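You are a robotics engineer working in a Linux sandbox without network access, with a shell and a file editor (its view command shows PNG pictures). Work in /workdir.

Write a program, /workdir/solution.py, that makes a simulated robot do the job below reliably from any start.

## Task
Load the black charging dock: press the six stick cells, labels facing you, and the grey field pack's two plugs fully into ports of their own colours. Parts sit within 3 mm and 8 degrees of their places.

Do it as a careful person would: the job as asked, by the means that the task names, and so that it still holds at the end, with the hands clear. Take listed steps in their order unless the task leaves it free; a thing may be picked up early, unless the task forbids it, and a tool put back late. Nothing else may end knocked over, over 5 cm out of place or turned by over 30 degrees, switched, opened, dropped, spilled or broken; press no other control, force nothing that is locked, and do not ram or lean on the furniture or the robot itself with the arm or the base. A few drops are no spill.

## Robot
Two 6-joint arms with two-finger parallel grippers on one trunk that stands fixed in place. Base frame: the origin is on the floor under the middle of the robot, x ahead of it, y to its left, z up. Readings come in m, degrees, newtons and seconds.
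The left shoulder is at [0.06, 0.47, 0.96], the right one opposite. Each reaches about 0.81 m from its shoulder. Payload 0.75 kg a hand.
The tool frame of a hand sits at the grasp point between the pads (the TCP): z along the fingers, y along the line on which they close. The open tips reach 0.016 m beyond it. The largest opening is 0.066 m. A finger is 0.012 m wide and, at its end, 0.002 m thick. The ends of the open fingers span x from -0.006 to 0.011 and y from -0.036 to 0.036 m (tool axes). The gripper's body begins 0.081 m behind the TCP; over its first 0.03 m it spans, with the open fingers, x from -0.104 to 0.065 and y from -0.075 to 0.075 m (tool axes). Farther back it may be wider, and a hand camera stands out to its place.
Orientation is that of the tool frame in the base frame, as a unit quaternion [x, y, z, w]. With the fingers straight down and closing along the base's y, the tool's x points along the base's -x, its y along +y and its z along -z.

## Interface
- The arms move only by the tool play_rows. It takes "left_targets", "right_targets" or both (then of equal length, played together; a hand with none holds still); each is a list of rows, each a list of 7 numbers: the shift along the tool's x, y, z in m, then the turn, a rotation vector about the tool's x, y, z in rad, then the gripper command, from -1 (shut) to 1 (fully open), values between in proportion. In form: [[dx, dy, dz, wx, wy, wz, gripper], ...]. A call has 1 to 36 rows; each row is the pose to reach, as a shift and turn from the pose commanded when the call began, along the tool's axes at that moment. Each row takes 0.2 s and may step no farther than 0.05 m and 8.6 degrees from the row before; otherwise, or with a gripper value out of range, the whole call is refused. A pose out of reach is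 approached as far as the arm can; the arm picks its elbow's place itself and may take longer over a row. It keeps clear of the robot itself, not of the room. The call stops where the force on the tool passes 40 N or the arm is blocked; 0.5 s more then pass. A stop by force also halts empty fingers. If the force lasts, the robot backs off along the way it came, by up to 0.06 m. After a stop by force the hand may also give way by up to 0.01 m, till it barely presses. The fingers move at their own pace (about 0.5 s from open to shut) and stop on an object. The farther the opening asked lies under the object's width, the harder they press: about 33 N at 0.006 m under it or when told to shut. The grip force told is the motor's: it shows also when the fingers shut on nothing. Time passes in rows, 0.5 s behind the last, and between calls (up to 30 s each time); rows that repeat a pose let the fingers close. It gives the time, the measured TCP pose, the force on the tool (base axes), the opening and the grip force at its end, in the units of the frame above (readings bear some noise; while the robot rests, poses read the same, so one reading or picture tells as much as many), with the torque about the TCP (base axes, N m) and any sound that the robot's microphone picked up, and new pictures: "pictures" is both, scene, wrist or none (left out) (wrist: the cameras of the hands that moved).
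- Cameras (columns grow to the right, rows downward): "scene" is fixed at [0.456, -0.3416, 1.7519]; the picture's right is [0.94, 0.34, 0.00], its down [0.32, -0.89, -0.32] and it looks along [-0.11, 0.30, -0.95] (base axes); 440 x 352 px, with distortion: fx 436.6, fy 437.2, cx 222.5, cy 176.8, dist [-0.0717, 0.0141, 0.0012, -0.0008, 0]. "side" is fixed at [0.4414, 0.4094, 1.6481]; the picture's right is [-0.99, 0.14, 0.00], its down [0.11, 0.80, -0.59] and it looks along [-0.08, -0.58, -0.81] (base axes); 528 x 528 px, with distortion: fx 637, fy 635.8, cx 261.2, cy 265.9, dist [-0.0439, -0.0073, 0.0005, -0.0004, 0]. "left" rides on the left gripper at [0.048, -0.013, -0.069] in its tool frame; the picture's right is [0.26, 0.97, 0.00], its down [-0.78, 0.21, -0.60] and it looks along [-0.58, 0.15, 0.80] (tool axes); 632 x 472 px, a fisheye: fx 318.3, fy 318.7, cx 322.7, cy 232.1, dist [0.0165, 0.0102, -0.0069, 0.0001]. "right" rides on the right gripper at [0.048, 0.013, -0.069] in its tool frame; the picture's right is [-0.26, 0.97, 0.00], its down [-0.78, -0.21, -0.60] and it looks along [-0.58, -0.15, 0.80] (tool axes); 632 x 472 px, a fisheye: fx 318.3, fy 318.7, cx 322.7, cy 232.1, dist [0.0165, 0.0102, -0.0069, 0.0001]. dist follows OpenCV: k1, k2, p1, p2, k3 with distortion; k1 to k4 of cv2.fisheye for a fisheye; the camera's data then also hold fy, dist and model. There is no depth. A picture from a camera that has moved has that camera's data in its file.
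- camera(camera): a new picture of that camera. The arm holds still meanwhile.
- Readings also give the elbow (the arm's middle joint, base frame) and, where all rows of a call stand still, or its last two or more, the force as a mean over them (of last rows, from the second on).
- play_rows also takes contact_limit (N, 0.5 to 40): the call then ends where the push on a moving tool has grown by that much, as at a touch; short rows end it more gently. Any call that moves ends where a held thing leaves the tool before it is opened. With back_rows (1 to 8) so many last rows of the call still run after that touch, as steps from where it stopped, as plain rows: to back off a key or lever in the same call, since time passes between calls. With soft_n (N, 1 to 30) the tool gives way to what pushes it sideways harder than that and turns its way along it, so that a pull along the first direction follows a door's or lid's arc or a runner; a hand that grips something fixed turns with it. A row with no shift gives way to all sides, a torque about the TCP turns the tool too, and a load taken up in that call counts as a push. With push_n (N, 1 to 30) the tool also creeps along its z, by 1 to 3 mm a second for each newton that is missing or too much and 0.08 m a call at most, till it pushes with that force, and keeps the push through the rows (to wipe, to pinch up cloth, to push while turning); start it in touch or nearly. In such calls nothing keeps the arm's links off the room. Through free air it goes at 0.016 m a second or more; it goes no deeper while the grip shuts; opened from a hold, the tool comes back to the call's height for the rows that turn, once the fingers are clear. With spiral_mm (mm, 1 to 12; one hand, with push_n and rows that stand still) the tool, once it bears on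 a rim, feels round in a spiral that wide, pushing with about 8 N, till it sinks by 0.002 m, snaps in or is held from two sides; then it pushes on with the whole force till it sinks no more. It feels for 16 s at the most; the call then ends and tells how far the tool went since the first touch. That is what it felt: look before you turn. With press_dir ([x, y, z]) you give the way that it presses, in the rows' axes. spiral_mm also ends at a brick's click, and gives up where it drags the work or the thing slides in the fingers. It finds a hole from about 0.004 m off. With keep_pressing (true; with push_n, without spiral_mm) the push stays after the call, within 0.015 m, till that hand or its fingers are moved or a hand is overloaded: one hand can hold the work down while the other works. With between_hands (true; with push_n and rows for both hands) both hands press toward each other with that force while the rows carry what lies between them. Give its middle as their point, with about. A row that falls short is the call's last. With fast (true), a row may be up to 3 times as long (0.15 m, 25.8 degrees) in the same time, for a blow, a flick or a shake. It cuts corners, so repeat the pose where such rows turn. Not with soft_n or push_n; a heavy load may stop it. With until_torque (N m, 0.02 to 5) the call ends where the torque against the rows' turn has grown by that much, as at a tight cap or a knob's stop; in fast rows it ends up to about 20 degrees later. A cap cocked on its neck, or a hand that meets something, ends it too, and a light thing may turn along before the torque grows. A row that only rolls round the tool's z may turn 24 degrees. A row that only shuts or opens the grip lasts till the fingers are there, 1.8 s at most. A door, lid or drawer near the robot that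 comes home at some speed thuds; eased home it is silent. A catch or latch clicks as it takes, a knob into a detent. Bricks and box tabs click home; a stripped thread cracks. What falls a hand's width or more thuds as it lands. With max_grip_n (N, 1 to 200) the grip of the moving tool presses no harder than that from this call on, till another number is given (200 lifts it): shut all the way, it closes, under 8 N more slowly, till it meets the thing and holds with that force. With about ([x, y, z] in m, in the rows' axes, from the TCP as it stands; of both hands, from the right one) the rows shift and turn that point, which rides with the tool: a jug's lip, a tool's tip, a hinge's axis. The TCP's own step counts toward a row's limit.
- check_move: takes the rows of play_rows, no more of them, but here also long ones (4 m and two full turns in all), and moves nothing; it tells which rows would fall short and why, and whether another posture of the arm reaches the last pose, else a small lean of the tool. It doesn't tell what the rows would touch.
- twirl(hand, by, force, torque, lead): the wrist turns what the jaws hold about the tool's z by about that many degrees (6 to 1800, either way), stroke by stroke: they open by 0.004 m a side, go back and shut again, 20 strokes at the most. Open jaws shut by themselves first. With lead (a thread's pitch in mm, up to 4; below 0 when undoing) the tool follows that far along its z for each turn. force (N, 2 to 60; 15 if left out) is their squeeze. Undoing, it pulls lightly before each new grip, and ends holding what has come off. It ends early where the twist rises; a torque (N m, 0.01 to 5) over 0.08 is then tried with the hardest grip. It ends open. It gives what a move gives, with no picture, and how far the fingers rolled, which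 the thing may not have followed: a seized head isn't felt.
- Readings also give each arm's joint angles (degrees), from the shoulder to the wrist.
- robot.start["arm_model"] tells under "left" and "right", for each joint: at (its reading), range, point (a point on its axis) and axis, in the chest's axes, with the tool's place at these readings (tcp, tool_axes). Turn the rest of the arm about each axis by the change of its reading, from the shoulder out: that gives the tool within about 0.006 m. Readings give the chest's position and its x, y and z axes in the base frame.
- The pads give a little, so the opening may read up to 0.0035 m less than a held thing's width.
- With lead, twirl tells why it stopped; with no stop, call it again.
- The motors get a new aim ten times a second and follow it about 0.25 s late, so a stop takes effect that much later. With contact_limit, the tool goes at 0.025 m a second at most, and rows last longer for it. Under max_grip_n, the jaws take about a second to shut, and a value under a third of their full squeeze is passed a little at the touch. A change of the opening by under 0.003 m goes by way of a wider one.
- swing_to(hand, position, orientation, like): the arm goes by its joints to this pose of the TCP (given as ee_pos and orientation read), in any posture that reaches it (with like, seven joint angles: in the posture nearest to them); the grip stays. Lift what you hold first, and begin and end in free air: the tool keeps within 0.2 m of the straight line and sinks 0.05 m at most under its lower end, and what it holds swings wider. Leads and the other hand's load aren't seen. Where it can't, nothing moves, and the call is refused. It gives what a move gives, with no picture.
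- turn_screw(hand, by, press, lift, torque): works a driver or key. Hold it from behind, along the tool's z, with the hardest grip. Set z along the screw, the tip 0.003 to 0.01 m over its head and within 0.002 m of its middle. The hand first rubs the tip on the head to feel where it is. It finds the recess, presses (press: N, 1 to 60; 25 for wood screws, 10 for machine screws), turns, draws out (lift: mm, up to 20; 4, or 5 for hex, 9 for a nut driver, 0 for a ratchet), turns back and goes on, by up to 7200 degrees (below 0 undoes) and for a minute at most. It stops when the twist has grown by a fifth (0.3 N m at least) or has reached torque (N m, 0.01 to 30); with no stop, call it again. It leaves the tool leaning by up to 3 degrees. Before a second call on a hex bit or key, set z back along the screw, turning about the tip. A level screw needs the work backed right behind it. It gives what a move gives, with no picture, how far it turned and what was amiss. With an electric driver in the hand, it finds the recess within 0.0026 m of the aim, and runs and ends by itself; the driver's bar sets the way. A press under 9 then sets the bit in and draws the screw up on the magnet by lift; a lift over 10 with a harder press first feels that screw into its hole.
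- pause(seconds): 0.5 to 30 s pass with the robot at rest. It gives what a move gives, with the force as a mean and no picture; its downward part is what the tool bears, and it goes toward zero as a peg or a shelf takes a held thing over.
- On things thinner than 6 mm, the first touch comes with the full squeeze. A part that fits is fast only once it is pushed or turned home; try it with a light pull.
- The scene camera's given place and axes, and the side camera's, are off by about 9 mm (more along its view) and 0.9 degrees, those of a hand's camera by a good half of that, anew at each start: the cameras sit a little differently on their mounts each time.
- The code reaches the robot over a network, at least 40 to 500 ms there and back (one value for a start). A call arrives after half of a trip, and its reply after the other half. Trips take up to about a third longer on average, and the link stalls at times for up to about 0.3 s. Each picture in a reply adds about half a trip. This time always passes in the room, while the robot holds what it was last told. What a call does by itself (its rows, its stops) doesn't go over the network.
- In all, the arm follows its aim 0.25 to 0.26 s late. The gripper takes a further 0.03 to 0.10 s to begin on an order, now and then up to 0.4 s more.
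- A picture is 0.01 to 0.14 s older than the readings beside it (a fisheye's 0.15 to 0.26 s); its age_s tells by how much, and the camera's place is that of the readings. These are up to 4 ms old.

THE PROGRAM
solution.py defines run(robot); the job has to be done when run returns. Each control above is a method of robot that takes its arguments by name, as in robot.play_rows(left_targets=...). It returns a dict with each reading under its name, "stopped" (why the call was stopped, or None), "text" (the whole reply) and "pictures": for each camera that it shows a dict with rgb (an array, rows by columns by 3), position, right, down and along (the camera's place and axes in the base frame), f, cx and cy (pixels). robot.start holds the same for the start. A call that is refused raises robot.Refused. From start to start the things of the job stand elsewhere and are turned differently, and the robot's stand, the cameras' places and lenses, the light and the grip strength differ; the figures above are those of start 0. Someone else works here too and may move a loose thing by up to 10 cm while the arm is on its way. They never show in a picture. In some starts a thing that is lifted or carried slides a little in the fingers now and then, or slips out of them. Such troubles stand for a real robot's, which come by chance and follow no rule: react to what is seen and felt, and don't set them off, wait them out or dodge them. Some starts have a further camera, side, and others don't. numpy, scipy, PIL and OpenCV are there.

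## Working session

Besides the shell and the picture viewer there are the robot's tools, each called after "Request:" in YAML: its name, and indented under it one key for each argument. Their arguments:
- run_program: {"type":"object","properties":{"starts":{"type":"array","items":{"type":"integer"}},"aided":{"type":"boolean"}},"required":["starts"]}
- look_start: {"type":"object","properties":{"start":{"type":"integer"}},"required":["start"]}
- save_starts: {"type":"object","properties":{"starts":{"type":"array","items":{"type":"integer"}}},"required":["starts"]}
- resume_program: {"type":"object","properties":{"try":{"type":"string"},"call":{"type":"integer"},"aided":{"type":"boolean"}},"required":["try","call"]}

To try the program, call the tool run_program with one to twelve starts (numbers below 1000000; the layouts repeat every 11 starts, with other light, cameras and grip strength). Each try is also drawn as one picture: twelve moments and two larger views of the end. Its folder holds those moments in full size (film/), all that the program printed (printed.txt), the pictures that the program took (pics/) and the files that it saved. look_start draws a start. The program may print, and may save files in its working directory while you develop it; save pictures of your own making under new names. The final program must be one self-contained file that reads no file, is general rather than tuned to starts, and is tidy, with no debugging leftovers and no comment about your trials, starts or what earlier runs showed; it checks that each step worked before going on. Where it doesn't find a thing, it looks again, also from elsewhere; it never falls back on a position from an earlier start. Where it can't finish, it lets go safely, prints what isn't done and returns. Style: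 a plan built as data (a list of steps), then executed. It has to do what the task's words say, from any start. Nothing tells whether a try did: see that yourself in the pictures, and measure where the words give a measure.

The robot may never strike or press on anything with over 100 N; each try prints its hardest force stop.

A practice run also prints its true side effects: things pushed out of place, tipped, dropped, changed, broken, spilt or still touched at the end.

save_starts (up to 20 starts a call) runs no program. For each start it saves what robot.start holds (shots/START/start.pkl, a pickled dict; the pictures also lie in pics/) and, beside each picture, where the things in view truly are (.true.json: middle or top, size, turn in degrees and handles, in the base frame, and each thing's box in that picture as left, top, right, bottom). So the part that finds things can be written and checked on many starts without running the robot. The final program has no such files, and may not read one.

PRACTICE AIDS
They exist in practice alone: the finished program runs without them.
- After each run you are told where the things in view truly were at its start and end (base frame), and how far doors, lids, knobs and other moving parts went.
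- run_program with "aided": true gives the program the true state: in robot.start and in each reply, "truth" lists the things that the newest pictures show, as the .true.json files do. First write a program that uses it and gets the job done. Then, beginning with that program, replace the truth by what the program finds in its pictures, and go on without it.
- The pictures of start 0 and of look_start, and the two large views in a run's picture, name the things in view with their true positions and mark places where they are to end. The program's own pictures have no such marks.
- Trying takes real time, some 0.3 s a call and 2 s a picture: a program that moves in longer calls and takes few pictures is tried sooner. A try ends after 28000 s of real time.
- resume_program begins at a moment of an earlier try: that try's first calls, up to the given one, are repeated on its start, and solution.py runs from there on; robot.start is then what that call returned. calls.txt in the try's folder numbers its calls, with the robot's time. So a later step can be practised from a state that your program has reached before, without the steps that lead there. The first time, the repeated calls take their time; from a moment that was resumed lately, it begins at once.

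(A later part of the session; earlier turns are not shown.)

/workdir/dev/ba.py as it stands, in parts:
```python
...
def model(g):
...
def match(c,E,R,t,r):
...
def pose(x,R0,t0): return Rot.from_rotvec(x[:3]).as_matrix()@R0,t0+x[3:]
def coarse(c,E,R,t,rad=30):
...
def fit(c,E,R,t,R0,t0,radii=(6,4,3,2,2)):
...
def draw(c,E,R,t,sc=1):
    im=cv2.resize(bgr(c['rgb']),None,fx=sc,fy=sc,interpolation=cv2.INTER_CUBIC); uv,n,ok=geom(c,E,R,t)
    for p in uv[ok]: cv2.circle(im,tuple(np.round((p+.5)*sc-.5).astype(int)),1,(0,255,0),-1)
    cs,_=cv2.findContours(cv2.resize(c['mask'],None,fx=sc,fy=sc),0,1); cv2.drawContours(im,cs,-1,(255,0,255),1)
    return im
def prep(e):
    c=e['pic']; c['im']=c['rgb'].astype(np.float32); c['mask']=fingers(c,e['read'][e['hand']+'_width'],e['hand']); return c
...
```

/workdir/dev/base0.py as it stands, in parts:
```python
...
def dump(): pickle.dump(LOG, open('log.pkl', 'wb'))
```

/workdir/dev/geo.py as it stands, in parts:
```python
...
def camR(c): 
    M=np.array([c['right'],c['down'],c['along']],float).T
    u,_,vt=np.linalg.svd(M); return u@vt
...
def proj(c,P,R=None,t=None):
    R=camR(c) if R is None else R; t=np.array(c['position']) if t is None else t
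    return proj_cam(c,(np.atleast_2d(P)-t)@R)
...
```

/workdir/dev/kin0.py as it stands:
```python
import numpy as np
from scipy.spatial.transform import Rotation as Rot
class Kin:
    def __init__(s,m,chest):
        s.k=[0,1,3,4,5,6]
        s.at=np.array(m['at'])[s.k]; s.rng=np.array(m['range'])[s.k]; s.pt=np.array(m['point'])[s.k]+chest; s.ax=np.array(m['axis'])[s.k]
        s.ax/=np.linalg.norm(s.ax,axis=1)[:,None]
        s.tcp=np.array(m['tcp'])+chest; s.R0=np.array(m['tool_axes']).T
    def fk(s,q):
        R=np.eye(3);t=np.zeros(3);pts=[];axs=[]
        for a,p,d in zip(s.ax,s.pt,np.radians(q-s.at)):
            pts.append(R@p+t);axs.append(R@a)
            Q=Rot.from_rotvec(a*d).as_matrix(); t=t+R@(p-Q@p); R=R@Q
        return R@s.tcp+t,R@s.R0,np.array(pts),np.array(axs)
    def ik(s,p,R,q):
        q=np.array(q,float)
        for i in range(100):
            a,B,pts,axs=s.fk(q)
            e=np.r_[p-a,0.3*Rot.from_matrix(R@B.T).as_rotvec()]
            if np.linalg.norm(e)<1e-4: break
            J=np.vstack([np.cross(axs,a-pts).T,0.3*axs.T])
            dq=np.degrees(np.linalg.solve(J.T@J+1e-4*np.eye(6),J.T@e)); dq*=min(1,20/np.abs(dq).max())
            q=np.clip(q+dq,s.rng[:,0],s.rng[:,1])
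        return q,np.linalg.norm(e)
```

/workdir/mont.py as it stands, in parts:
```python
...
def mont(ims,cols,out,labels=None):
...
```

```bash
cd /workdir; cat > dev/t4.py <<'E'
from geo import *; from kin0 import *
np.set_printoptions(precision=2,suppress=True,linewidth=220)
for st in (2,4):
    ID,O,s=pickle.load(open(f'runs/005_start{st}/id.pkl','rb')); h='right'
    K=Kin(s['arm_model'][h],np.array(s['chest position']))
    print('start',st)
    for j in range(6):
        D=[x for x in ID if x[0]==j]; qc=np.array([x[1] for x in D]); qm=[]
        for _,q,r in D:
            qq,e=K.ik(np.array(r[h+'_ee_pos']),Rot.from_quat(r[h+'_orientation']).as_matrix(),np.array(r[h+'_joint angles'])[K.k]+.3); qm.append(qq)
        qm=np.array(qm); q0=qc[-1]
        if st==2: print(j,'cmd',qc[:,j]-q0[j])
        print(j,'mea',qm[:,j]-q0[j],'others',(qm-qc)[-1])
    print([x[2]['time_s'] for x in ID[:5]])
E
python3 dev/t4.py
```

```text
start 2
0 cmd [ 0.1  0.2  0.3  0.4  0.5  0.4  0.3  0.2  0.1  0.  -0.1 -0.2 -0.3 -0.4 -0.5 -0.4 -0.3 -0.2 -0.1  0. ]
0 mea [ 0.09  0.18  0.21  0.22  0.26  0.28  0.24  0.24  0.2   0.23  0.04 -0.01 -0.11 -0.17 -0.25 -0.26 -0.23 -0.24 -0.19 -0.07] others [-0.07  0.69  0.43 -0.01  0.08  0.18]
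1 cmd [ 0.4  0.8  1.2  1.6  2.   2.4  2.   1.6  1.2  0.8  0.4  0.  -0.4 -0.8 -1.2 -1.6 -2.  -2.4 -2.  -1.6 -1.2 -0.8 -0.4  0. ]
1 mea [0.9  1.27 1.6  1.78 2.54 2.82 2.77 2.86 2.81 2.81 2.78 2.75 2.41 2.1  1.51 1.21 0.9  0.67 0.61 0.58 0.54 0.59 0.63 0.67] others [ 0.05  0.67 -0.02  0.32  0.31  0.17]
2 cmd [ 0.2  0.4  0.6  0.8  1.   1.2  1.   0.8  0.6  0.4  0.2  0.  -0.2 -0.4 -0.6 -0.8 -1.  -1.2 -1.  -0.8 -0.6 -0.4 -0.2  0. ]
2 mea [ 0.01  0.15  0.35  0.69  0.83  0.89  0.99  0.78  1.    0.92  0.96  0.83  0.88  0.58  0.08 -0.26 -0.17 -0.27 -0.3  -0.18 -0.15 -0.36  0.08 -0.12] others [ 0.03  0.94 -0.12  0.29  0.1   0.06]
3 cmd [ 0.25  0.5   0.75  1.    1.25  1.    0.75  0.5   0.25  0.   -0.25 -0.5  -0.75 -1.   -1.25 -1.   -0.75 -0.5  -0.25  0.  ]
3 mea [ 0.47  0.59  0.76  1.18  1.17  1.17  1.09  1.1   0.69  0.14  0.27 -0.14 -0.14 -0.62 -0.61 -0.6  -0.6  -0.62  0.31  0.31] others [-0.1   1.01  0.28  0.31  0.08 -0.4 ]
4 cmd [ 0.25  0.5   0.75  1.    1.25  1.    0.75  0.5   0.25  0.   -0.25 -0.5  -0.75 -1.   -1.25 -1.   -0.75 -0.5  -0.25  0.  ]
4 mea [ 0.07  0.26  0.72  0.73  0.88  1.17  1.19  1.11  0.35  0.27 -0.06 -0.05 -0.54 -0.56 -1.06 -1.2  -0.37 -0.33  0.02 -0.25] others [-0.07  1.06  0.09  0.51 -0.25 -0.49]
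5 cmd [ 0.25  0.5   0.75  1.    1.25  1.    0.75  0.5   0.25  0.   -0.25 -0.5  -0.75 -1.   -1.25 -1.   -0.75 -0.5  -0.25  0.  ]
5 mea [-0.05 -0.03  0.09  1.13  1.16  1.2   0.86  0.7   0.24  0.26  0.03 -0.42 -0.52 -0.9  -0.91 -0.91 -0.92 -0.83 -0.39 -0.4 ] others [-0.04  1.11  0.26  0.28  0.02 -0.4 ]
[6.5, 7.4, 8.2, 9.1, 10.0]
start 4
0 mea [-0.15 -0.08  0.14  0.28  0.43  0.41  0.41  0.3   0.16  0.05  0.04 -0.17 -0.28 -0.31 -0.36 -0.36 -0.36 -0.36 -0.24 -0.11] others [-0.11  0.76  0.31  0.32  0.08  0.07]
1 mea [0.8  1.25 1.63 1.96 2.26 2.49 2.61 2.62 2.61 2.59 2.58 2.62 2.53 2.32 1.77 1.43 0.84 0.43 0.4  0.39 0.35 0.37 0.34 0.4 ] others [ 0.03  0.4   0.36 -0.07  0.06  0.41]
2 mea [ 0.35  0.34  0.53  0.76  1.07  1.18  1.24  1.16  1.01  0.74  0.8   0.42 -0.09 -0.16 -0.26 -0.53 -0.81 -0.99 -1.05 -0.83 -0.38 -0.42 -0.29  0.05] others [ 0.09  0.8   0.05 -0.08 -0.09  0.19]
3 mea [ 0.45  0.44  0.85  1.32  1.29  1.27  1.19  0.87  0.86  0.39  0.15  0.12 -0.39 -0.38 -0.66 -0.64 -0.64 -0.15  0.15  0.3 ] others [ 0.06  1.09 -0.08  0.3   0.23 -0.45]
4 mea [ 0.23  0.32  0.65  0.6   1.37  1.18  1.16  1.05  0.78  0.19  0.19  0.28 -0.64 -0.67 -0.65 -0.57 -0.77 -0.68 -0.37 -0.18] others [-0.01  1.1   0.24  0.37 -0.18 -0.16]
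5 mea [-0.19  0.27  0.31  0.82  1.12  1.11  0.95  0.62  0.57  0.37 -0.31 -0.48 -0.42 -0.52 -0.93 -0.94 -0.94 -0.93 -0.14 -0.12] others [ 0.05  1.18  0.12  0.1   0.15 -0.12]
[7.3, 8.4, 9.5, 10.6, 11.8]
```

```bash
cd /workdir
cat > dev/t5.py <<'E'
import ba
from ba import *
from kin0 import *
g=pickle.load(open('v/ba1.pkl','rb'))[0]
for k in g:
    if k in('dx','dy','pitch','by','e1','ry1','s1y','s2y'): pass
res={}
for st in (2,4,7,12):
    ID,O,s=pickle.load(open(f'runs/005_start{st}/id.pkl','rb')); ba.ORG=O; E=model(g)
    L=pickle.load(open(f'runs/005_start{st}/log.pkl','rb')); out=[]
    for e in L:
        c=prep(e); R0,t0=camR(c),np.array(c['position'])
        best=None
        starts=[(R0,t0,30)]
        prev=[o for o in out if o[0]['hand']==e['hand'] and o[3]>0.65]
        if prev:
            pe,pR,pt,_=prev[-1]; pc=pe['pic']; starts.append((pR@camR(pc).T@R0, t0+R0@camR(pc).T@(pt-pc['position']),14))
        for Ra,ta,rad in starts:
            a=fit(c,E,coarse(c,E,Ra,ta,rad),ta,R0,t0,(8,6,4,3,2,2))
            if best is None or a[2]>best[2]: best=a
        R,t,n,N,m=best
        print(st,e['hand'],e['tag'],n,N,round(m,2),np.degrees(Rot.from_matrix(R@R0.T).as_rotvec()),(t-t0)*1e3)
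        out.append((e,R,t,n/N))
    res[st]=(s,O,out)
for st in res:
    for o in res[st][2]: o[0]['pic'].pop('im')
pickle.dump(res,open('v/cal.pkl','wb'))
E
time python3 dev/t5.py | awk 'NR<=48'
```

```text
2 right 0_30 262 372 0.21 [ 1.05  3.18 -1.18] [ 2.25 -2.55 -1.12]
2 right 0_45 166 258 0.14 [ 0.89  2.87 -2.89] [ 3.28 -3.85 -3.21]
2 right 0_45 227 354 0.21 [ 0.79  3.09 -1.71] [ 4.27 -4.41 -3.71]
2 right 0_45 187 222 0.13 [ 1.43  2.06 -1.22] [ 3.8  -2.6  -5.14]
2 right 0_45 183 208 0.15 [ 1.74  1.84 -2.62] [ 2.66 -3.69 -4.73]
2 right 45_40 212 270 0.17 [ 2.51  2.69 -2.35] [ 0.58 -3.1  -0.21]
2 right 90_45 139 168 0.11 [ 3.5   2.72 -1.86] [-0.15 -4.74  4.11]
2 right 90_30 196 257 0.11 [ 3.17  3.24 -1.61] [-2.38 -4.59  1.9 ]
2 right 90_45 164 231 0.18 [ 3.17  2.93 -2.36] [-0.2  -3.93  3.66]
2 right 45_20 259 331 0.21 [ 2.35  3.12 -1.44] [-1.14 -2.56  1.11]
2 right 0_45 241 361 0.2 [ 0.86  3.14 -1.67] [ 3.99 -4.16 -3.61]
2 left 0_10 226 267 0.16 [-0.01  0.53  2.04] [ 3.03  3.56 -3.8 ]
2 left 0_30 191 246 0.15 [-0.67  0.42  1.9 ] [ 4.7   4.01 -3.4 ]
2 left 0_45 309 378 0.17 [-1.15  0.4   1.67] [ 5.74  3.72 -2.57]
2 left 0_45 255 311 0.16 [-1.1   0.33  1.73] [ 5.21  3.6  -2.82]
2 left 0_45 120 127 0.06 [-1.04  0.02  1.58] [ 3.94  4.34 -4.51]
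2 left 0_45 177 192 0.11 [-1.29 -0.19  1.31] [ 4.75  4.75 -4.89]
2 left 45_40 180 217 0.11 [-0.38  1.32  1.63] [ 4.8   1.21 -4.12]
2 left 90_45 232 279 0.12 [0.36 1.87 1.4 ] [ 2.51 -1.55 -4.12]
2 left 90_30 214 283 0.11 [0.41 1.51 1.82] [ 3.27 -0.54 -4.69]
2 left 90_45 218 278 0.12 [0.48 1.82 1.31] [ 2.52 -1.91 -4.09]
2 left 45_20 270 309 0.13 [-0.1   1.    2.03] [ 4.23  1.98 -4.4 ]
2 left -40_25 132 147 0.09 [-0.57 -0.4   1.79] [ 2.04  5.47 -4.82]
2 left 0_45 268 318 0.15 [-1.14  0.39  1.69] [ 5.31  3.97 -3.15]
4 right 0_10 327 382 0.1 [ 0.94 -2.43 -0.88] [-2.51  6.25  5.14]
4 right 0_30 301 377 0.15 [ 1.38 -2.22  0.55] [-5.86  6.46  6.26]
4 right 0_45 270 375 0.16 [ 1.44 -1.56  1.68] [-9.25  7.22  5.9 ]
4 right 0_45 299 383 0.14 [ 1.66 -1.82  1.5 ] [-9.63  6.64  6.17]
4 right 0_45 205 221 0.11 [ 1.11 -2.62  0.93] [-9.51  8.05  4.77]
4 right 0_45 181 212 0.12 [ 1.04 -2.28  1.32] [-8.93  7.94  4.83]
4 right 45_40 231 278 0.1 [ 0.74 -1.5   0.18] [-7.    4.04  5.61]
4 right 90_45 165 188 0.1 [-0.89 -0.55 -1.04] [-4.48 -0.78  3.99]
4 right 90_30 204 263 0.09 [-0.44 -1.12 -1.03] [-4.3   2.01  5.25]
4 right 90_45 168 233 0.11 [-0.76 -0.71 -0.74] [-4.44 -1.4   3.84]
4 right 45_20 306 389 0.13 [ 0.81 -1.71 -0.38] [-4.52  5.33  5.1 ]
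4 right 0_45 309 392 0.17 [ 1.61 -1.85  1.48] [-9.68  6.91  5.91]
4 left 0_10 201 277 0.15 [-0.39  1.94  0.12] [8.8  5.65 3.51]
4 left 0_30 187 246 0.18 [-0.15  1.98  0.96] [8.07 6.19 3.51]
4 left 0_45 258 370 0.19 [-0.02  1.75  1.36] [8.67 7.14 2.52]
4 left 0_45 179 267 0.2 [-0.09  1.55  1.61] [7.33 7.58 2.76]
4 left 0_45 106 121 0.14 [-0.4   1.05  1.55] [5.88 7.17 1.32]
4 left 0_45 168 190 0.1 [-0.63  1.01  0.79] [6.86 7.6  0.54]
4 left 45_40 171 221 0.14 [-0.92  1.96  0.92] [7.46 3.75 3.28]
4 left 90_45 202 274 0.17 [-1.55  1.99  0.25] [5.59 1.27 5.26]
4 left 90_30 201 303 0.11 [-1.2   2.24  0.44] [5.03 0.15 3.88]
4 left 90_45 202 296 0.18 [-1.5   2.12  0.56] [5.86 0.3  4.87]
4 left 45_20 267 319 0.18 [-0.78  2.19  0.72] [7.51 2.59 3.03]
4 left -40_25 123 145 0.12 [-0.36  1.58  0.39] [5.22 9.34 1.71]
real	1m14.242s
user	1m12.495s
sys	0m1.763s
```

```bash
cd /workdir; cat > dev/t6.py <<'E'
from geo import *; from kin0 import *
from scipy.optimize import least_squares
np.set_printoptions(precision=2,suppress=True,linewidth=200)
res=pickle.load(open('v/cal.pkl','rb'))
for st,(s,O,out) in res.items():
  for h in('right','left'):
    K=Kin(s['arm_model'][h],np.array(s['chest position'])); D=[]
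    for e,R,t,f in out:
        if e['hand']!=h or f<0.6: continue
        r=e['read']; pm=np.array(r[h+'_ee_pos']); Rm=Rot.from_quat(r[h+'_orientation']).as_matrix()
        q=np.array(r[h+'_joint angles'])[K.k]; p,_,pts,axs=K.fk(q); c=e['pic']
        com=[(pts[1]+pts[2])/2,(pts[2]+pts[4])/2,pts[5],pts[5]]; m=[.8,.6,.5,.3]
        tau=np.array([sum(mm*9.8*np.cross(cc-pts[j],[0,0,-1])@axs[j] for i,(cc,mm) in enumerate(zip(com,m)) if i>=(0,0,1,2,2,4)[j]) for j in range(6)])
        D.append((camR(c),np.array(c['position']),R,t,pts,axs,tau,Rm,pm,q))
    if len(D)<5: continue
    def f(x,mode):
        o=[]
        for R0,t0,R,t,pts,axs,tau,Rm,pm,q in D:
            dq=np.radians(x[:6]+x[12:18]*tau*(mode>0)+x[18:24]*np.sign(tau)*(mode>1))
            w=dq@axs+R0@np.radians(x[6:9]); v=dq@np.cross(axs,t0-pts)+Rm@x[9:12]/1e3
            ew=Rot.from_matrix(R@R0.T).as_rotvec()-w
            o.append(np.r_[np.degrees(ew)/.2,((t-t0-v)+np.cross(ew,R0[:,2]*.12))*1e3/.4])
        return np.array(o)
    sig=np.r_[[1,1,1,2,2,2],[.5]*3,[4]*3,[.3,.3,.5,2,2,2],[.5]*6]
    for mode in (0,1):
        x=least_squares(lambda x:np.r_[f(x,mode).ravel(),x/sig],np.zeros(24)).x; o=f(x,mode)
        print(st,h,len(D),mode,'rms deg',(o[:,:3]*.2).std().round(2),'mm',(o[:,3:]*.4).std().round(2),'dq',x[:6],'cam',x[6:12],'flex',x[12:18] if mode else '')
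E
python3 dev/t6.py
```

```text
2 right 11 0 rms deg 0.22 mm 0.43 dq [-1.46 -0.53  0.43  4.    0.4  -0.12] cam [-0.86  0.32  0.22  1.92  2.55  1.57] flex 
2 right 11 1 rms deg 0.22 mm 0.41 dq [-1.44 -0.95  0.78  3.94  0.36 -0.07] cam [-0.85  0.33  0.22  1.84  2.53  1.73] flex [-0.    0.05 -0.08  0.06  0.03  0.  ]
2 left 13 0 rms deg 0.15 mm 0.3 dq [-0.24  0.09  0.11 -0.08  0.21  1.78] cam [ 0.29 -0.04 -0.22 -0.45  3.74  3.98] flex 
2 left 13 1 rms deg 0.15 mm 0.3 dq [-0.24  0.06  0.22 -0.08  0.22  1.79] cam [ 0.35 -0.03 -0.21 -0.31  3.73  3.9 ] flex [ 0.    0.01 -0.03 -0.18 -0.16  0.  ]
4 right 12 0 rms deg 0.16 mm 0.32 dq [ 0.93 -0.13  0.55 -1.62 -1.62  1.53] cam [-0.32  0.16  0.24 -0.78  1.08 -7.56] flex 
4 right 12 1 rms deg 0.15 mm 0.31 dq [ 0.94 -0.27  0.35 -1.62 -1.64  1.52] cam [-0.38  0.16  0.24 -0.92  1.08 -7.34] flex [0.   0.01 0.07 0.19 0.15 0.  ]
4 left 13 0 rms deg 0.18 mm 0.44 dq [-1.03  0.1   0.04  1.86  0.71 -0.35] cam [-0.14 -0.45 -0.33 -5.65  2.31 -1.5 ] flex 
4 left 13 1 rms deg 0.17 mm 0.42 dq [-1.04  0.1  -0.14  1.88  0.72 -0.34] cam [ 0.01 -0.43 -0.31 -5.34  2.27 -1.79] flex [-0.    0.    0.06 -0.44 -0.55  0.  ]
7 right 11 0 rms deg 0.25 mm 0.81 dq [-0.28 -0.55  0.66  2.74 -2.17  0.24] cam [-0.88 -0.39 -0.25 -0.29 -2.3  -0.88] flex 
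7 right 11 1 rms deg 0.21 mm 0.78 dq [-0.26 -1.25  0.76  2.67 -2.28  0.3 ] cam [-1.02 -0.37 -0.25 -0.84 -2.33 -0.46] flex [-0.    0.08  0.02  0.46  0.37  0.  ]
7 left 13 0 rms deg 0.21 mm 0.63 dq [-0.71  0.46 -0.75  0.    2.42  1.48] cam [ 0.34 -0.96 -0.85 -1.18  3.42  8.95] flex 
7 left 13 1 rms deg 0.21 mm 0.62 dq [-0.71  0.39 -0.52 -0.    2.42  1.49] cam [ 0.44 -0.94 -0.84 -0.95  3.4   8.83] flex [-0.    0.01 -0.07 -0.29 -0.23  0.  ]
12 right 5 0 rms deg 0.13 mm 0.29 dq [ 0.34  0.34 -0.14 -0.75 -0.05 -2.93] cam [-0.14  0.05 -0.2  -2.19  0.67 -1.11] flex 
12 right 5 1 rms deg 0.11 mm 0.23 dq [ 0.35 -0.39 -0.15 -0.77 -0.14 -2.92] cam [ 0.    0.02 -0.22 -1.89  0.63 -1.3 ] flex [-0.    0.09  0.01 -0.39 -0.07  0.  ]
12 left 12 0 rms deg 0.31 mm 1.62 dq [ 2.26 -1.22  1.94 -2.4  -4.83  2.75] cam [-0.54  0.96  0.24  1.92  0.99 -1.99] flex 
12 left 12 1 rms deg 0.31 mm 1.46 dq [ 2.24 -1.92  0.24 -2.34 -4.74  2.64] cam [-0.98  0.87  0.2   0.84  0.81 -1.16] flex [ 0.    0.1   0.54  1.62 -0.19  0.  ]
```

```bash
cd /workdir
cat > dev/t7.py <<'E'
from geo import *; from mont import mont
ims=[];F=[]
for run in ['005_start2','005_start4','005_start7','005_start12','004_start0']:
    L=pickle.load(open(f'runs/{run}/log.pkl','rb'))
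    for h in('left','right'):
        P=[e for e in L if e['hand']==h and e['read'][h+'_width']>0.06]
        m=np.max([e['pic']['rgb'].astype(np.float32).mean(2) for e in P],0)
        F.append((h,{k:v for k,v in P[0]['pic'].items() if k!='rgb'},m,np.mean([e['read'][h+'_width'] for e in P])))
        print(run,h,P[0]['pic']['rgb'].shape,P[0]['pic']['f'],P[0]['pic']['cx'],F[-1][3], Rot.from_quat(P[0]['read'][h+'_orientation']).as_matrix().T@(P[0]['pic']['position']-np.array(P[0]['read'][h+'_ee_pos'])))
pickle.dump(F,open('v/fing.pkl','wb'))
mont([cv2.resize((255*(f[2][120:400,100:560]/255)**.6).astype(np.uint8),None,fx=2,fy=2,interpolation=cv2.INTER_CUBIC) for f in F[:4]],2,'v/a.png')
for s in range(20):
    S=pickle.load(open(f'shots/{s}/start.pkl','rb')); print(s,[(c,p['rgb'].shape[:2],p['f'],p['model'][0]) for c,p in S['pictures'].items()]) if s%4==0 else 0
E
python3 dev/t7.py
```

```text
005_start2 left (472, 632, 3) 318.3 322.7 0.06589999999999999 [ 0.04764328 -0.01228732 -0.06955976]
005_start2 right (472, 632, 3) 318.3 322.7 0.06579999999999998 [ 0.0472073   0.01235183 -0.069488  ]
005_start4 left (472, 632, 3) 318.3 322.7 0.06600000000000003 [ 0.04810662 -0.01240514 -0.06992851]
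005_start4 right (472, 632, 3) 318.3 322.7 0.06620000000000001 [ 0.04784997  0.01327336 -0.0695545 ]
005_start7 left (472, 632, 3) 318.3 322.7 0.06610000000000002 [ 0.04731123 -0.0129025  -0.06930622]
005_start7 right (472, 632, 3) 318.3 322.7 0.06589999999999999 [ 0.04747654  0.01251251 -0.06956231]
005_start12 left (472, 632, 3) 318.3 322.7 0.06630000000000001 [ 0.04786944 -0.01224179 -0.06979624]
005_start12 right (472, 632, 3) 318.3 322.7 0.0659 [ 0.04765459  0.0131676  -0.0689817 ]
004_start0 left (472, 632, 3) 318.3 322.7 0.0665 [ 0.04780348 -0.01261082 -0.07015792]
004_start0 right (472, 632, 3) 318.3 322.7 0.06600000000000002 [ 0.04764196  0.01285187 -0.06911934]
0 [('scene', (352, 440), 436.6, 'r'), ('right', (472, 632), 318.3, 'f'), ('left', (472, 632), 318.3, 'f'), ('side', (528, 528), 637.0, 'r')]
4 [('scene', (352, 440), 436.6, 'r'), ('right', (472, 632), 318.3, 'f'), ('left', (472, 632), 318.3, 'f'), ('side', (528, 528), 659.2, 'r')]
8 [('scene', (352, 440), 389.2, 'r'), ('right', (472, 632), 318.3, 'f'), ('left', (472, 632), 318.3, 'f'), ('side', (528, 528), 674.3, 'r')]
12 [('scene', (352, 440), 430.1, 'r'), ('right', (472, 632), 318.3, 'f'), ('left', (472, 632), 318.3, 'f'), ('side', (528, 528), 674.3, 'r')]
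16 [('scene', (352, 440), 371.4, 'r'), ('right', (472, 632), 318.3, 'f'), ('left', (472, 632), 318.3, 'f'), ('side', (528, 528), 674.3, 'r')]
```

View /workdir/v/a.png

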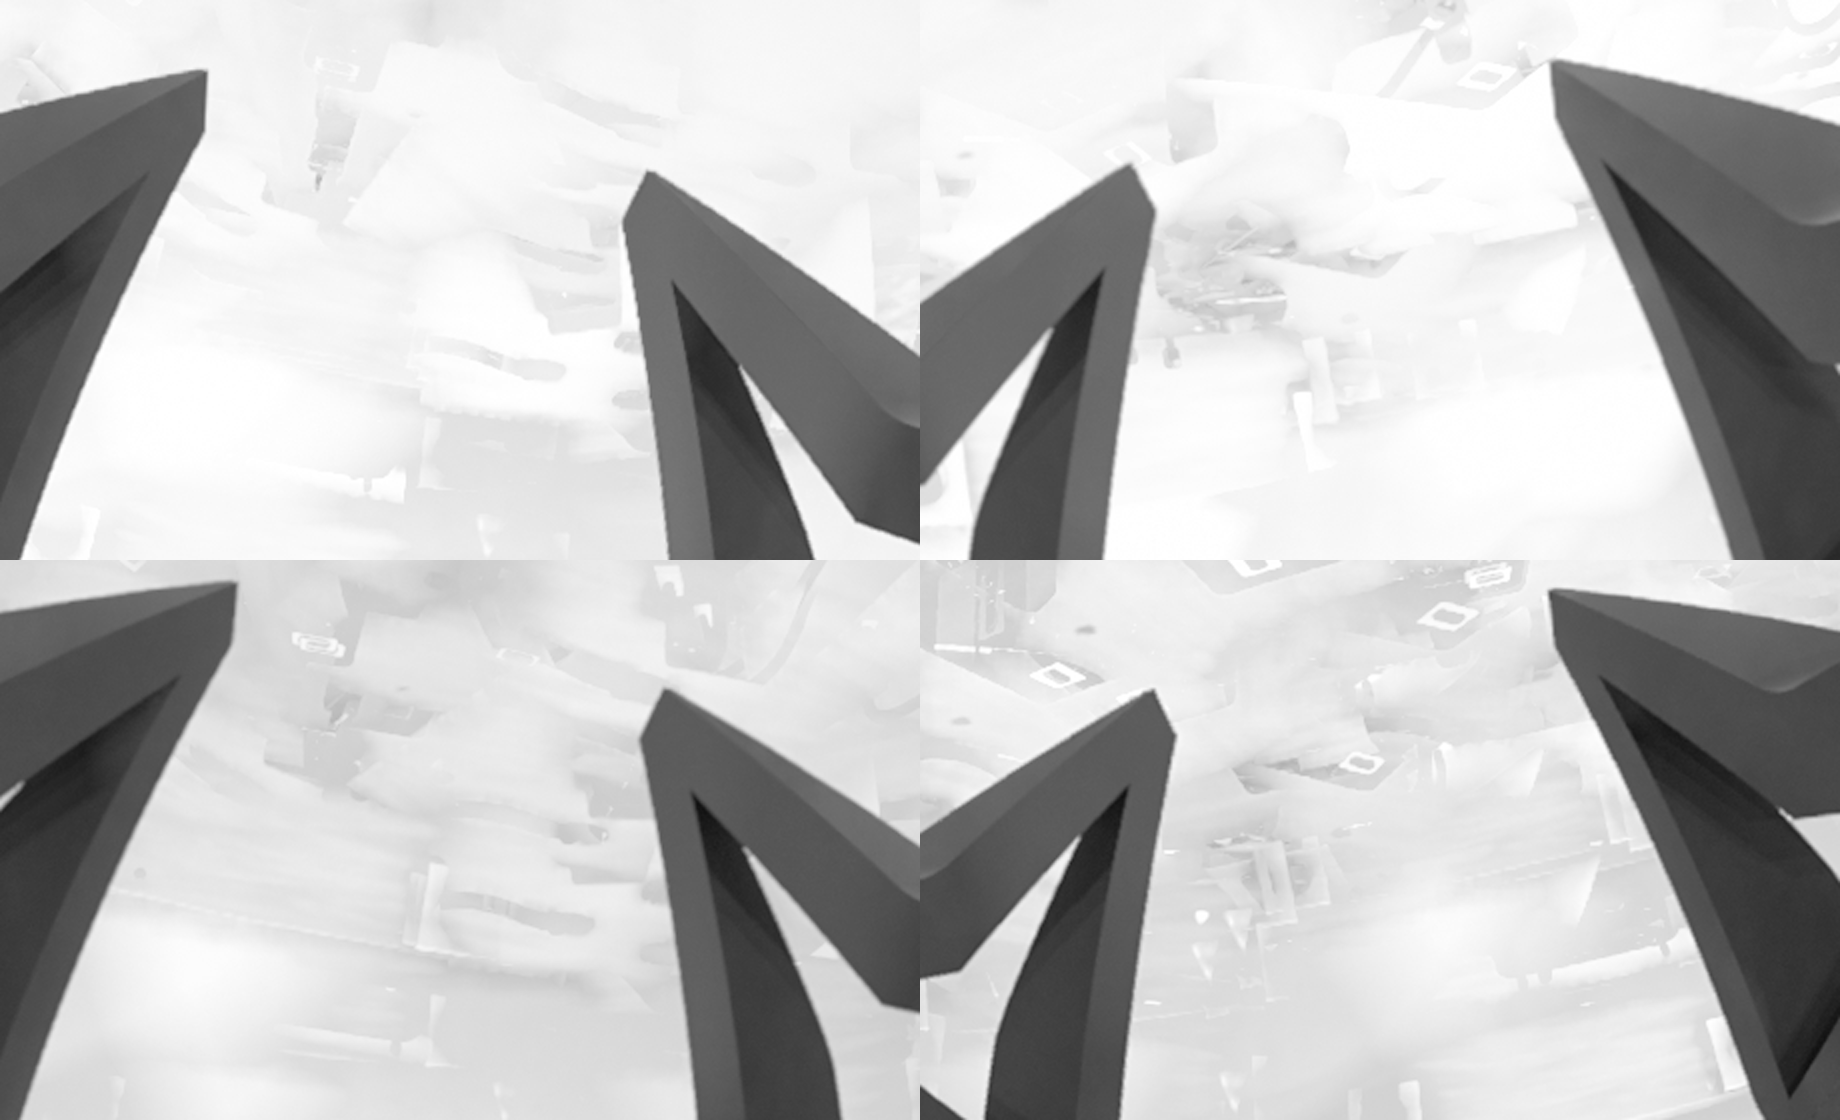

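```bash
cd /workdir; cat > dev/t8.py <<'E'
from ba import *
F=pickle.load(open('v/fing.pkl','rb'))
L=pickle.load(open('runs/005_start2/log.pkl','rb'))
NOM={}
for h in('left','right'):
    Rs=[];ts=[]
    for run in(2,4,7,12):
      for e in pickle.load(open(f'runs/005_start{run}/log.pkl','rb')):
        if e['hand']==h:
            Rm=Rot.from_quat(e['read'][h+'_orientation']).as_matrix(); Rs.append(Rm.T@camR(e['pic'])); ts.append(Rm.T@(e['pic']['position']-np.array(e['read'][h+'_ee_pos'])))
    NOM[h]=(Rot.from_matrix(Rs).mean().as_matrix(),np.mean(ts,0)); print(h,np.round(NOM[h][0].T,4).tolist(),NOM[h][1]*1e3,np.std(ts,0)*1e3)
prior={0:(-.45,3.74,3.98),1:(1.92,2.55,1.57),2:(-5.65,2.31,-1.5),3:(-.78,1.08,-7.56),4:(-1.18,3.42,8.95),5:(-.29,-2.3,-.88),7:(-2.19,.67,-1.11)}
g=np.array([6,-6,-16,0, 6,1, 14,14, 16,16,0.])
def fm(g,w):
    E=[]
    for s in(-1,1):
        A=np.array([g[0],g[10],g[8]]);B=np.array([g[1],g[10],g[9]]);C=np.array([g[2],g[3],-40]);D0=np.array([g[4],g[5],16]);D1=np.array([g[6],g[7],-20])
        for a,b,o,n,t0,t1 in((A,B,(0,0,1),5,.2,.8),(B,C,(-1,0,0),14,.05,1),(D0,D1,(1,.3,0),12,.06,1)):
            m=np.array([1,s,1]); a=(a+[0,w*500,0])*m/1e3; b=(b+[0,w*500,0])*m/1e3
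            for t in np.linspace(t0,t1,n): E.append([*(a+(b-a)*t),*((b-a)/np.linalg.norm(b-a)),*(o*m),-.33,-.34,-.33,0,0,-1,0,0,-1,0])
    return np.array(E)
V=[]
for i,(h,c,m,w) in enumerate(F):
    c['rgb']=np.repeat(m[...,None],3,2).astype(np.uint8); c['im']=np.repeat(m[...,None],3,2); c['mask']=np.zeros(m.shape,np.uint8)
    R0,t0=NOM[h]; V.append([c,R0,t0+np.array(prior.get(i,(0,0,0)))/1e3,R0,t0,w])
for r in (25,25,20,15,10,6,4,3,2,2):
    M=[match(v[0],fm(g,v[5]),v[1],v[2],r) for v in V]
    def res(x):
        o=[(x[:11]-g)/20,[(x[8]+x[9]-32)/.1,x[10]/.1]]
        for j,(v,(idx,q,n,w)) in enumerate(zip(V,M)):
            R,t=pose(x[11+6*j:17+6*j]/100,v[1],v[2]); e=((proj(v[0],fm(x[:11],v[5])[idx,:3],R,t)-q)*n).sum(1)/(.15*r)
            o+=[np.sign(e)*np.sqrt(np.log1p(e*e)),Rot.from_matrix(R@v[3].T).as_rotvec()/.008,(t-v[4]-np.array(prior.get(j,(0,0,0)))/1e3)/(.001 if j in prior else .005)]
        return np.concatenate(o)
    x=least_squares(res,np.r_[g,np.zeros(6*len(V))],method='lm',max_nfev=400).x; g=x[:11]
    for j,v in enumerate(V): v[1],v[2]=pose(x[11+6*j:17+6*j]/100,v[1],v[2])
    print(r,g)
for j,v in enumerate(V):
    idx,q,n,w=match(v[0],fm(g,v[5]),v[1],v[2],2); e=((proj(v[0],fm(g,v[5])[idx,:3],v[1],v[2])-q)*n).sum(1)
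    print(j,len(idx),np.median(np.abs(e)).round(2),np.degrees(Rot.from_matrix(v[3].T@v[1]).as_rotvec()),(v[2]-v[4])*1e3,prior.get(j))
mont([draw(v[0],fm(g,v[5]),v[1],v[2]) for v in V[2:5]],3,'v/a.png')
E
time python3 dev/t8.py
```

```text
left [[0.256, 0.9667, 0.0009], [-0.7757, 0.2059, -0.5965], [-0.5768, 0.152, 0.8026]] [ 47.63 -12.53 -69.63] [0.34 0.34 0.28]
right [[-0.2562, 0.9666, 0.0008], [-0.7761, -0.2052, -0.5963], [-0.5762, -0.1534, 0.8028]] [ 47.67  12.64 -69.42] [0.33 0.4  0.28]
25 [  7.46  -1.4  -20.3    4.95   8.54   2.61  15.82  17.54  17.52  14.46   0.1 ]
25 [ 11.77  -1.01 -20.68   5.24   8.35   2.3   15.59  17.6   16.38  15.62  -0.01]
20 [ 24.1   -1.12 -20.83   5.29   8.44   2.42  15.63  17.78  16.33  15.66   0.04]
15 [ 28.81  -1.23 -20.84   5.31   8.35   2.52  15.62  17.69  17.21  14.79   0.02]
10 [ 45.4   -1.14 -21.04   5.4    8.29   2.74  15.55  17.95  16.53  15.46   0.03]
6 [ 45.38  -1.24 -20.88   5.34   8.18   2.67  15.48  17.8   17.57  14.43  -0.01]
4 [ 47.24  -1.23 -20.99   5.39   8.18   2.69  15.44  17.95  17.54  14.46  -0.01]
3 [ 47.78  -1.23 -20.98   5.39   8.16   2.72  15.46  17.88  17.53  14.47  -0.01]
2 [ 47.38  -1.24 -20.89   5.34   8.19   2.6   15.52  17.66  17.59  14.41  -0.01]
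2 [ 48.58  -1.23 -21.02   5.4    8.16   2.71  15.45  17.88  17.5   14.5   -0.01]
0 51 0.07 [ 0.3  -0.14  0.48] [0.66 3.79 4.54] (-0.45, 3.74, 3.98)
1 51 0.05 [-0.4   0.22 -0.03] [0.37 3.34 1.31] (1.92, 2.55, 1.57)
2 52 0.06 [-0.15 -0.22  0.03] [-4.21  1.65 -0.7 ] (-5.65, 2.31, -1.5)
3 53 0.09 [0.01 0.38 0.18] [-1.22  0.68 -8.16] (-0.78, 1.08, -7.56)
4 54 0.05 [ 0.22 -0.28 -0.65] [0.62 2.16 8.18] (-1.18, 3.42, 8.95)
5 54 0.07 [-0.38 -0.14 -0.13] [-3.29 -2.15 -1.16] (-0.29, -2.3, -0.88)
6 52 0.08 [-0.02  0.32  0.39] [-1.11  2.22 -0.71] None
7 51 0.06 [ 0.16  0.06 -0.22] [-1.85  0.66 -0.08] (-2.19, 0.67, -1.11)
8 51 0.07 [ 0.03  0.11 -0.14] [ 2.22 -2.02 -5.21] None
9 54 0.05 [ 0.22 -0.03 -0.03] [ 6.66 -2.66 -3.79] None
real	1m30.227s
user	1m30.230s
sys	0m0.148s
```

```bash
cd /workdir; sed -i 's/^g=np.array(\[6,-6,-16,0, 6,1, 14,14, 16,16,0.\])/g=np.array([8.2,-1.2,-21,5.4, 8.2,2,15.5,17.8,16,16,0.])/; s/\[(x\[8\]+x\[9\]-32)\/.1,x\[10\]\/.1\]/[(x[8]+x[9]-32)\/.1,x[10]\/.1,(x[0]-x[4])\/.1,(x[8]-x[9])\/.5]/; s/for r in (25,25,20,15,10,6,4,3,2,2)/for r in (20,15,10,6,3,2)/; s/max_nfev=400/max_nfev=8*75/' dev/t8.py; time python3 dev/t8.py | tail -13
```

```text
6 [  8.17  -1.16 -20.69   5.21   8.17   3.64  15.73  17.77  15.96  16.02   0.09]
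3 [  8.25  -1.18 -20.57   5.13   8.25   3.35  15.77  17.63  15.92  16.06   0.09]
2 [  8.3   -1.18 -20.55   5.12   8.3    3.18  15.82  17.48  15.9   16.08   0.1 ]
0 58 0.08 [ 0.51 -0.26  0.48] [0.58 4.03 4.96] (-0.45, 3.74, 3.98)
1 58 0.06 [-0.23  0.46  0.02] [0.41 2.93 1.6 ] (1.92, 2.55, 1.57)
2 60 0.08 [-0.12 -0.36 -0.05] [-4.11  1.86 -0.15] (-5.65, 2.31, -1.5)
3 60 0.08 [0.08 0.59 0.26] [-1.16  0.33 -7.57] (-0.78, 1.08, -7.56)
4 57 0.07 [ 0.33 -0.41 -0.7 ] [0.63 2.37 8.65] (-1.18, 3.42, 8.95)
5 58 0.1 [-0.32 -0.05 -0.1 ] [-3.27 -2.31 -0.55] (-0.29, -2.3, -0.88)
6 59 0.07 [0.08 0.14 0.32] [-1.07  2.51 -0.21] None
7 57 0.11 [ 0.26  0.22 -0.15] [-1.8   0.4   0.31] (-2.19, 0.67, -1.11)
8 57 0.09 [ 0.12 -0.08 -0.18] [ 2.29 -1.65 -4.71] None
9 52 0.09 [ 0.13 -1.95  1.5 ] [1.21 3.02 9.43] None
real	0m47.268s
user	0m47.295s
sys	0m0.157s
```

View /workdir/v/a.png

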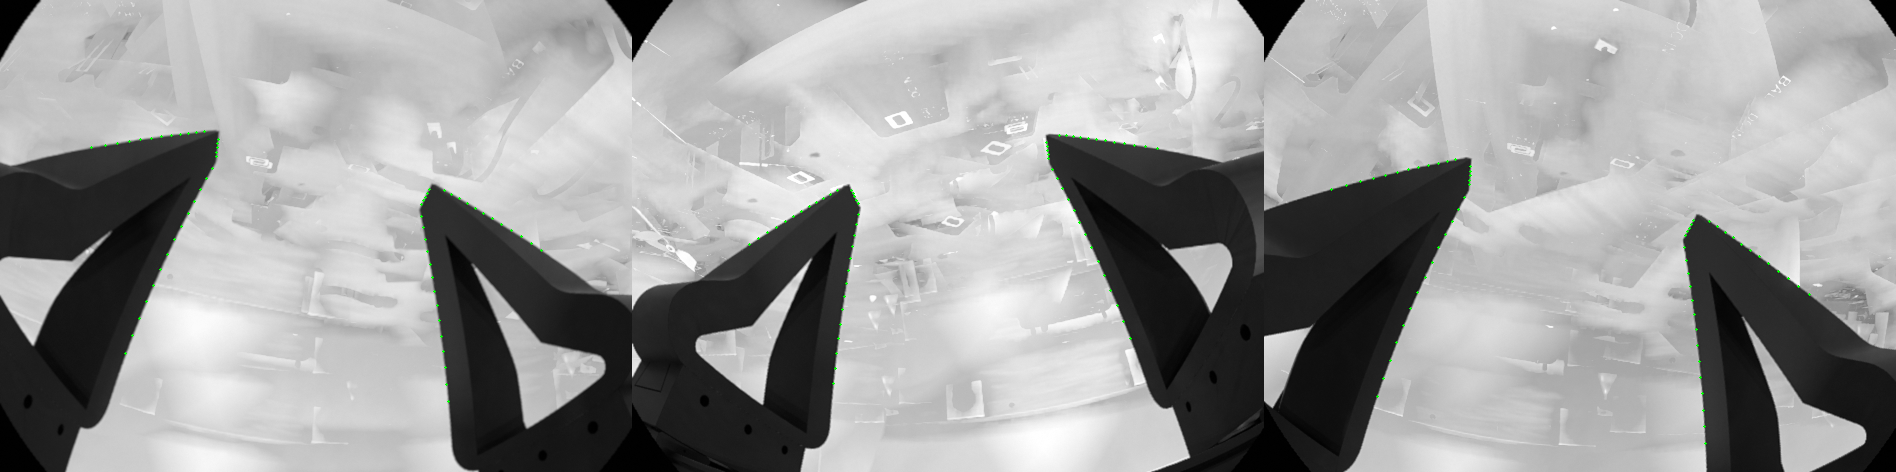

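```bash
cd /workdir
cat > dev/t4.py <<'E'
from geo import *; from kin0 import *
np.set_printoptions(precision=2,suppress=True,linewidth=220)
for st in (7,):
    ID,O,s=pickle.load(open(f'runs/005_start{st}/id.pkl','rb')); h='right'
    K=Kin(s['arm_model'][h],np.array(s['chest position']))
    for j in (1,):
        D=[x for x in ID if x[0]==j]
        for _,q,r in D:
            p,R,_,_=K.fk(q)
            print((np.array(r[h+'_joint angles'])[K.k]-q),(np.array(r[h+'_ee_pos'])-p)*1e3,r[h+'_ft_force'],r[h+'_torque'])
E
python3 dev/t4.py
```

```text
[-0.04  0.36  0.29  0.28  0.24 -0.03] [-0.84 -1.26 -6.7 ] [-4.1, -6.6, -0.7] [-0.18, 0.05, -0.16]
[-0.04  0.26  0.29  0.28 -0.16  0.07] [-0.89 -0.01 -5.11] [-2.8, -4.2, 0.5] [0.15, 0.06, 0.09]
[ 0.06  0.26  0.39 -0.02  0.04  0.47] [-0.63 -0.74 -5.42] [-0.7, -0.3, 3.0] [-0.09, 0.16, -0.15]
[ 0.06  0.36  0.39  0.38 -0.06 -0.03] [-1.45  0.06 -6.52] [-2.3, -3.4, 0.7] [0.01, -0.06, 0.07]
[0.06 0.26 0.39 0.28 0.04 0.07] [-1.55 -0.22 -5.83] [-2.1, -5.5, 0.0] [0.21, 0.03, 0.14]
[0.06 0.06 0.39 0.08 0.04 0.27] [-1.25 -0.58 -3.63] [0.5, 1.4, 3.6] [-0.14, 0.17, -0.16]
[ 0.06  0.56  0.39  0.08 -0.06  0.17] [-1.15 -0.22 -8.03] [-3.4, -7.1, -0.5] [0.19, -0.06, 0.14]
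[0.06 0.96 0.39 0.28 0.04 0.07] [ -1.45  -0.04 -12.42] [-4.4, -7.1, -1.5] [0.17, -0.11, 0.17]
[ 0.06  1.36  0.29  0.38  0.14 -0.13] [ -1.43   0.06 -16.52] [-2.9, -2.8, -1.8] [0.0, 0.04, -0.01]
[ 0.06  1.76  0.19  0.38  0.24 -0.23] [ -1.19   0.09 -19.91] [-2.1, -4.2, -2.8] [-0.03, -0.05, 0.01]
[0.06 2.16 0.19 0.28 0.24 0.07] [ -0.74   0.34 -23.4 ] [4.2, 7.4, -0.3] [-0.11, 0.14, -0.15]
[ 0.06  2.56  0.19  0.28  0.24 -0.03] [ -0.48   0.72 -27.09] [0.0, -1.1, -4.2] [0.16, -0.05, 0.15]
[ 0.06  2.76  0.19  0.28  0.24 -0.03] [ -0.4    0.92 -29.68] [4.7, 7.8, -1.9] [-0.17, 0.06, -0.12]
[ 0.06  2.86  0.19  0.28  0.24 -0.03] [ -0.21   1.04 -31.06] [2.5, 4.3, -2.5] [0.07, -0.07, 0.12]
[ 0.06  2.76  0.19  0.28  0.24 -0.03] [ -0.21   1.29 -29.34] [5.4, 10.0, -1.0] [-0.03, -0.02, 0.03]
[ 0.06  2.96  0.19  0.38  0.24 -0.03] [  0.01   1.66 -31.82] [2.3, 2.5, -3.7] [-0.03, -0.02, 0.03]
[ 0.06  3.06 -0.01  0.48  0.54 -0.43] [ -0.35   1.66 -32.1 ] [-0.2, -1.1, -6.1] [0.19, -0.16, 0.12]
[ 0.06  2.96 -0.01  0.28  0.24 -0.03] [  0.39   2.08 -30.67] [5.1, 8.0, -2.2] [-0.06, 0.14, -0.11]
[0.06 2.46 0.09 0.28 0.24 0.07] [  0.25   1.66 -26.3 ] [7.3, 10.7, 1.3] [-0.05, 0.1, -0.09]
[0.06 2.06 0.09 0.38 0.24 0.07] [ -0.19   1.36 -22.32] [0.8, 2.9, -2.3] [0.02, -0.08, 0.07]
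[0.06 1.66 0.09 0.38 0.24 0.07] [ -0.51   0.89 -18.24] [2.8, 4.4, 0.6] [0.04, 0.02, -0.03]
[ 0.06  1.26  0.39  0.28 -0.06  0.27] [ -0.61   0.54 -15.66] [4.5, 7.7, 3.3] [-0.14, 0.15, -0.23]
[ 0.06  0.86  0.39  0.08 -0.06  0.27] [ -0.4    0.12 -11.38] [0.6, 1.9, 1.6] [-0.01, 0.07, -0.03]
[ 0.06  0.46  0.39  0.08 -0.06  0.27] [-0.58 -0.28 -7.49] [-0.9, -2.6, 1.7] [0.04, 0.02, 0.05]
```

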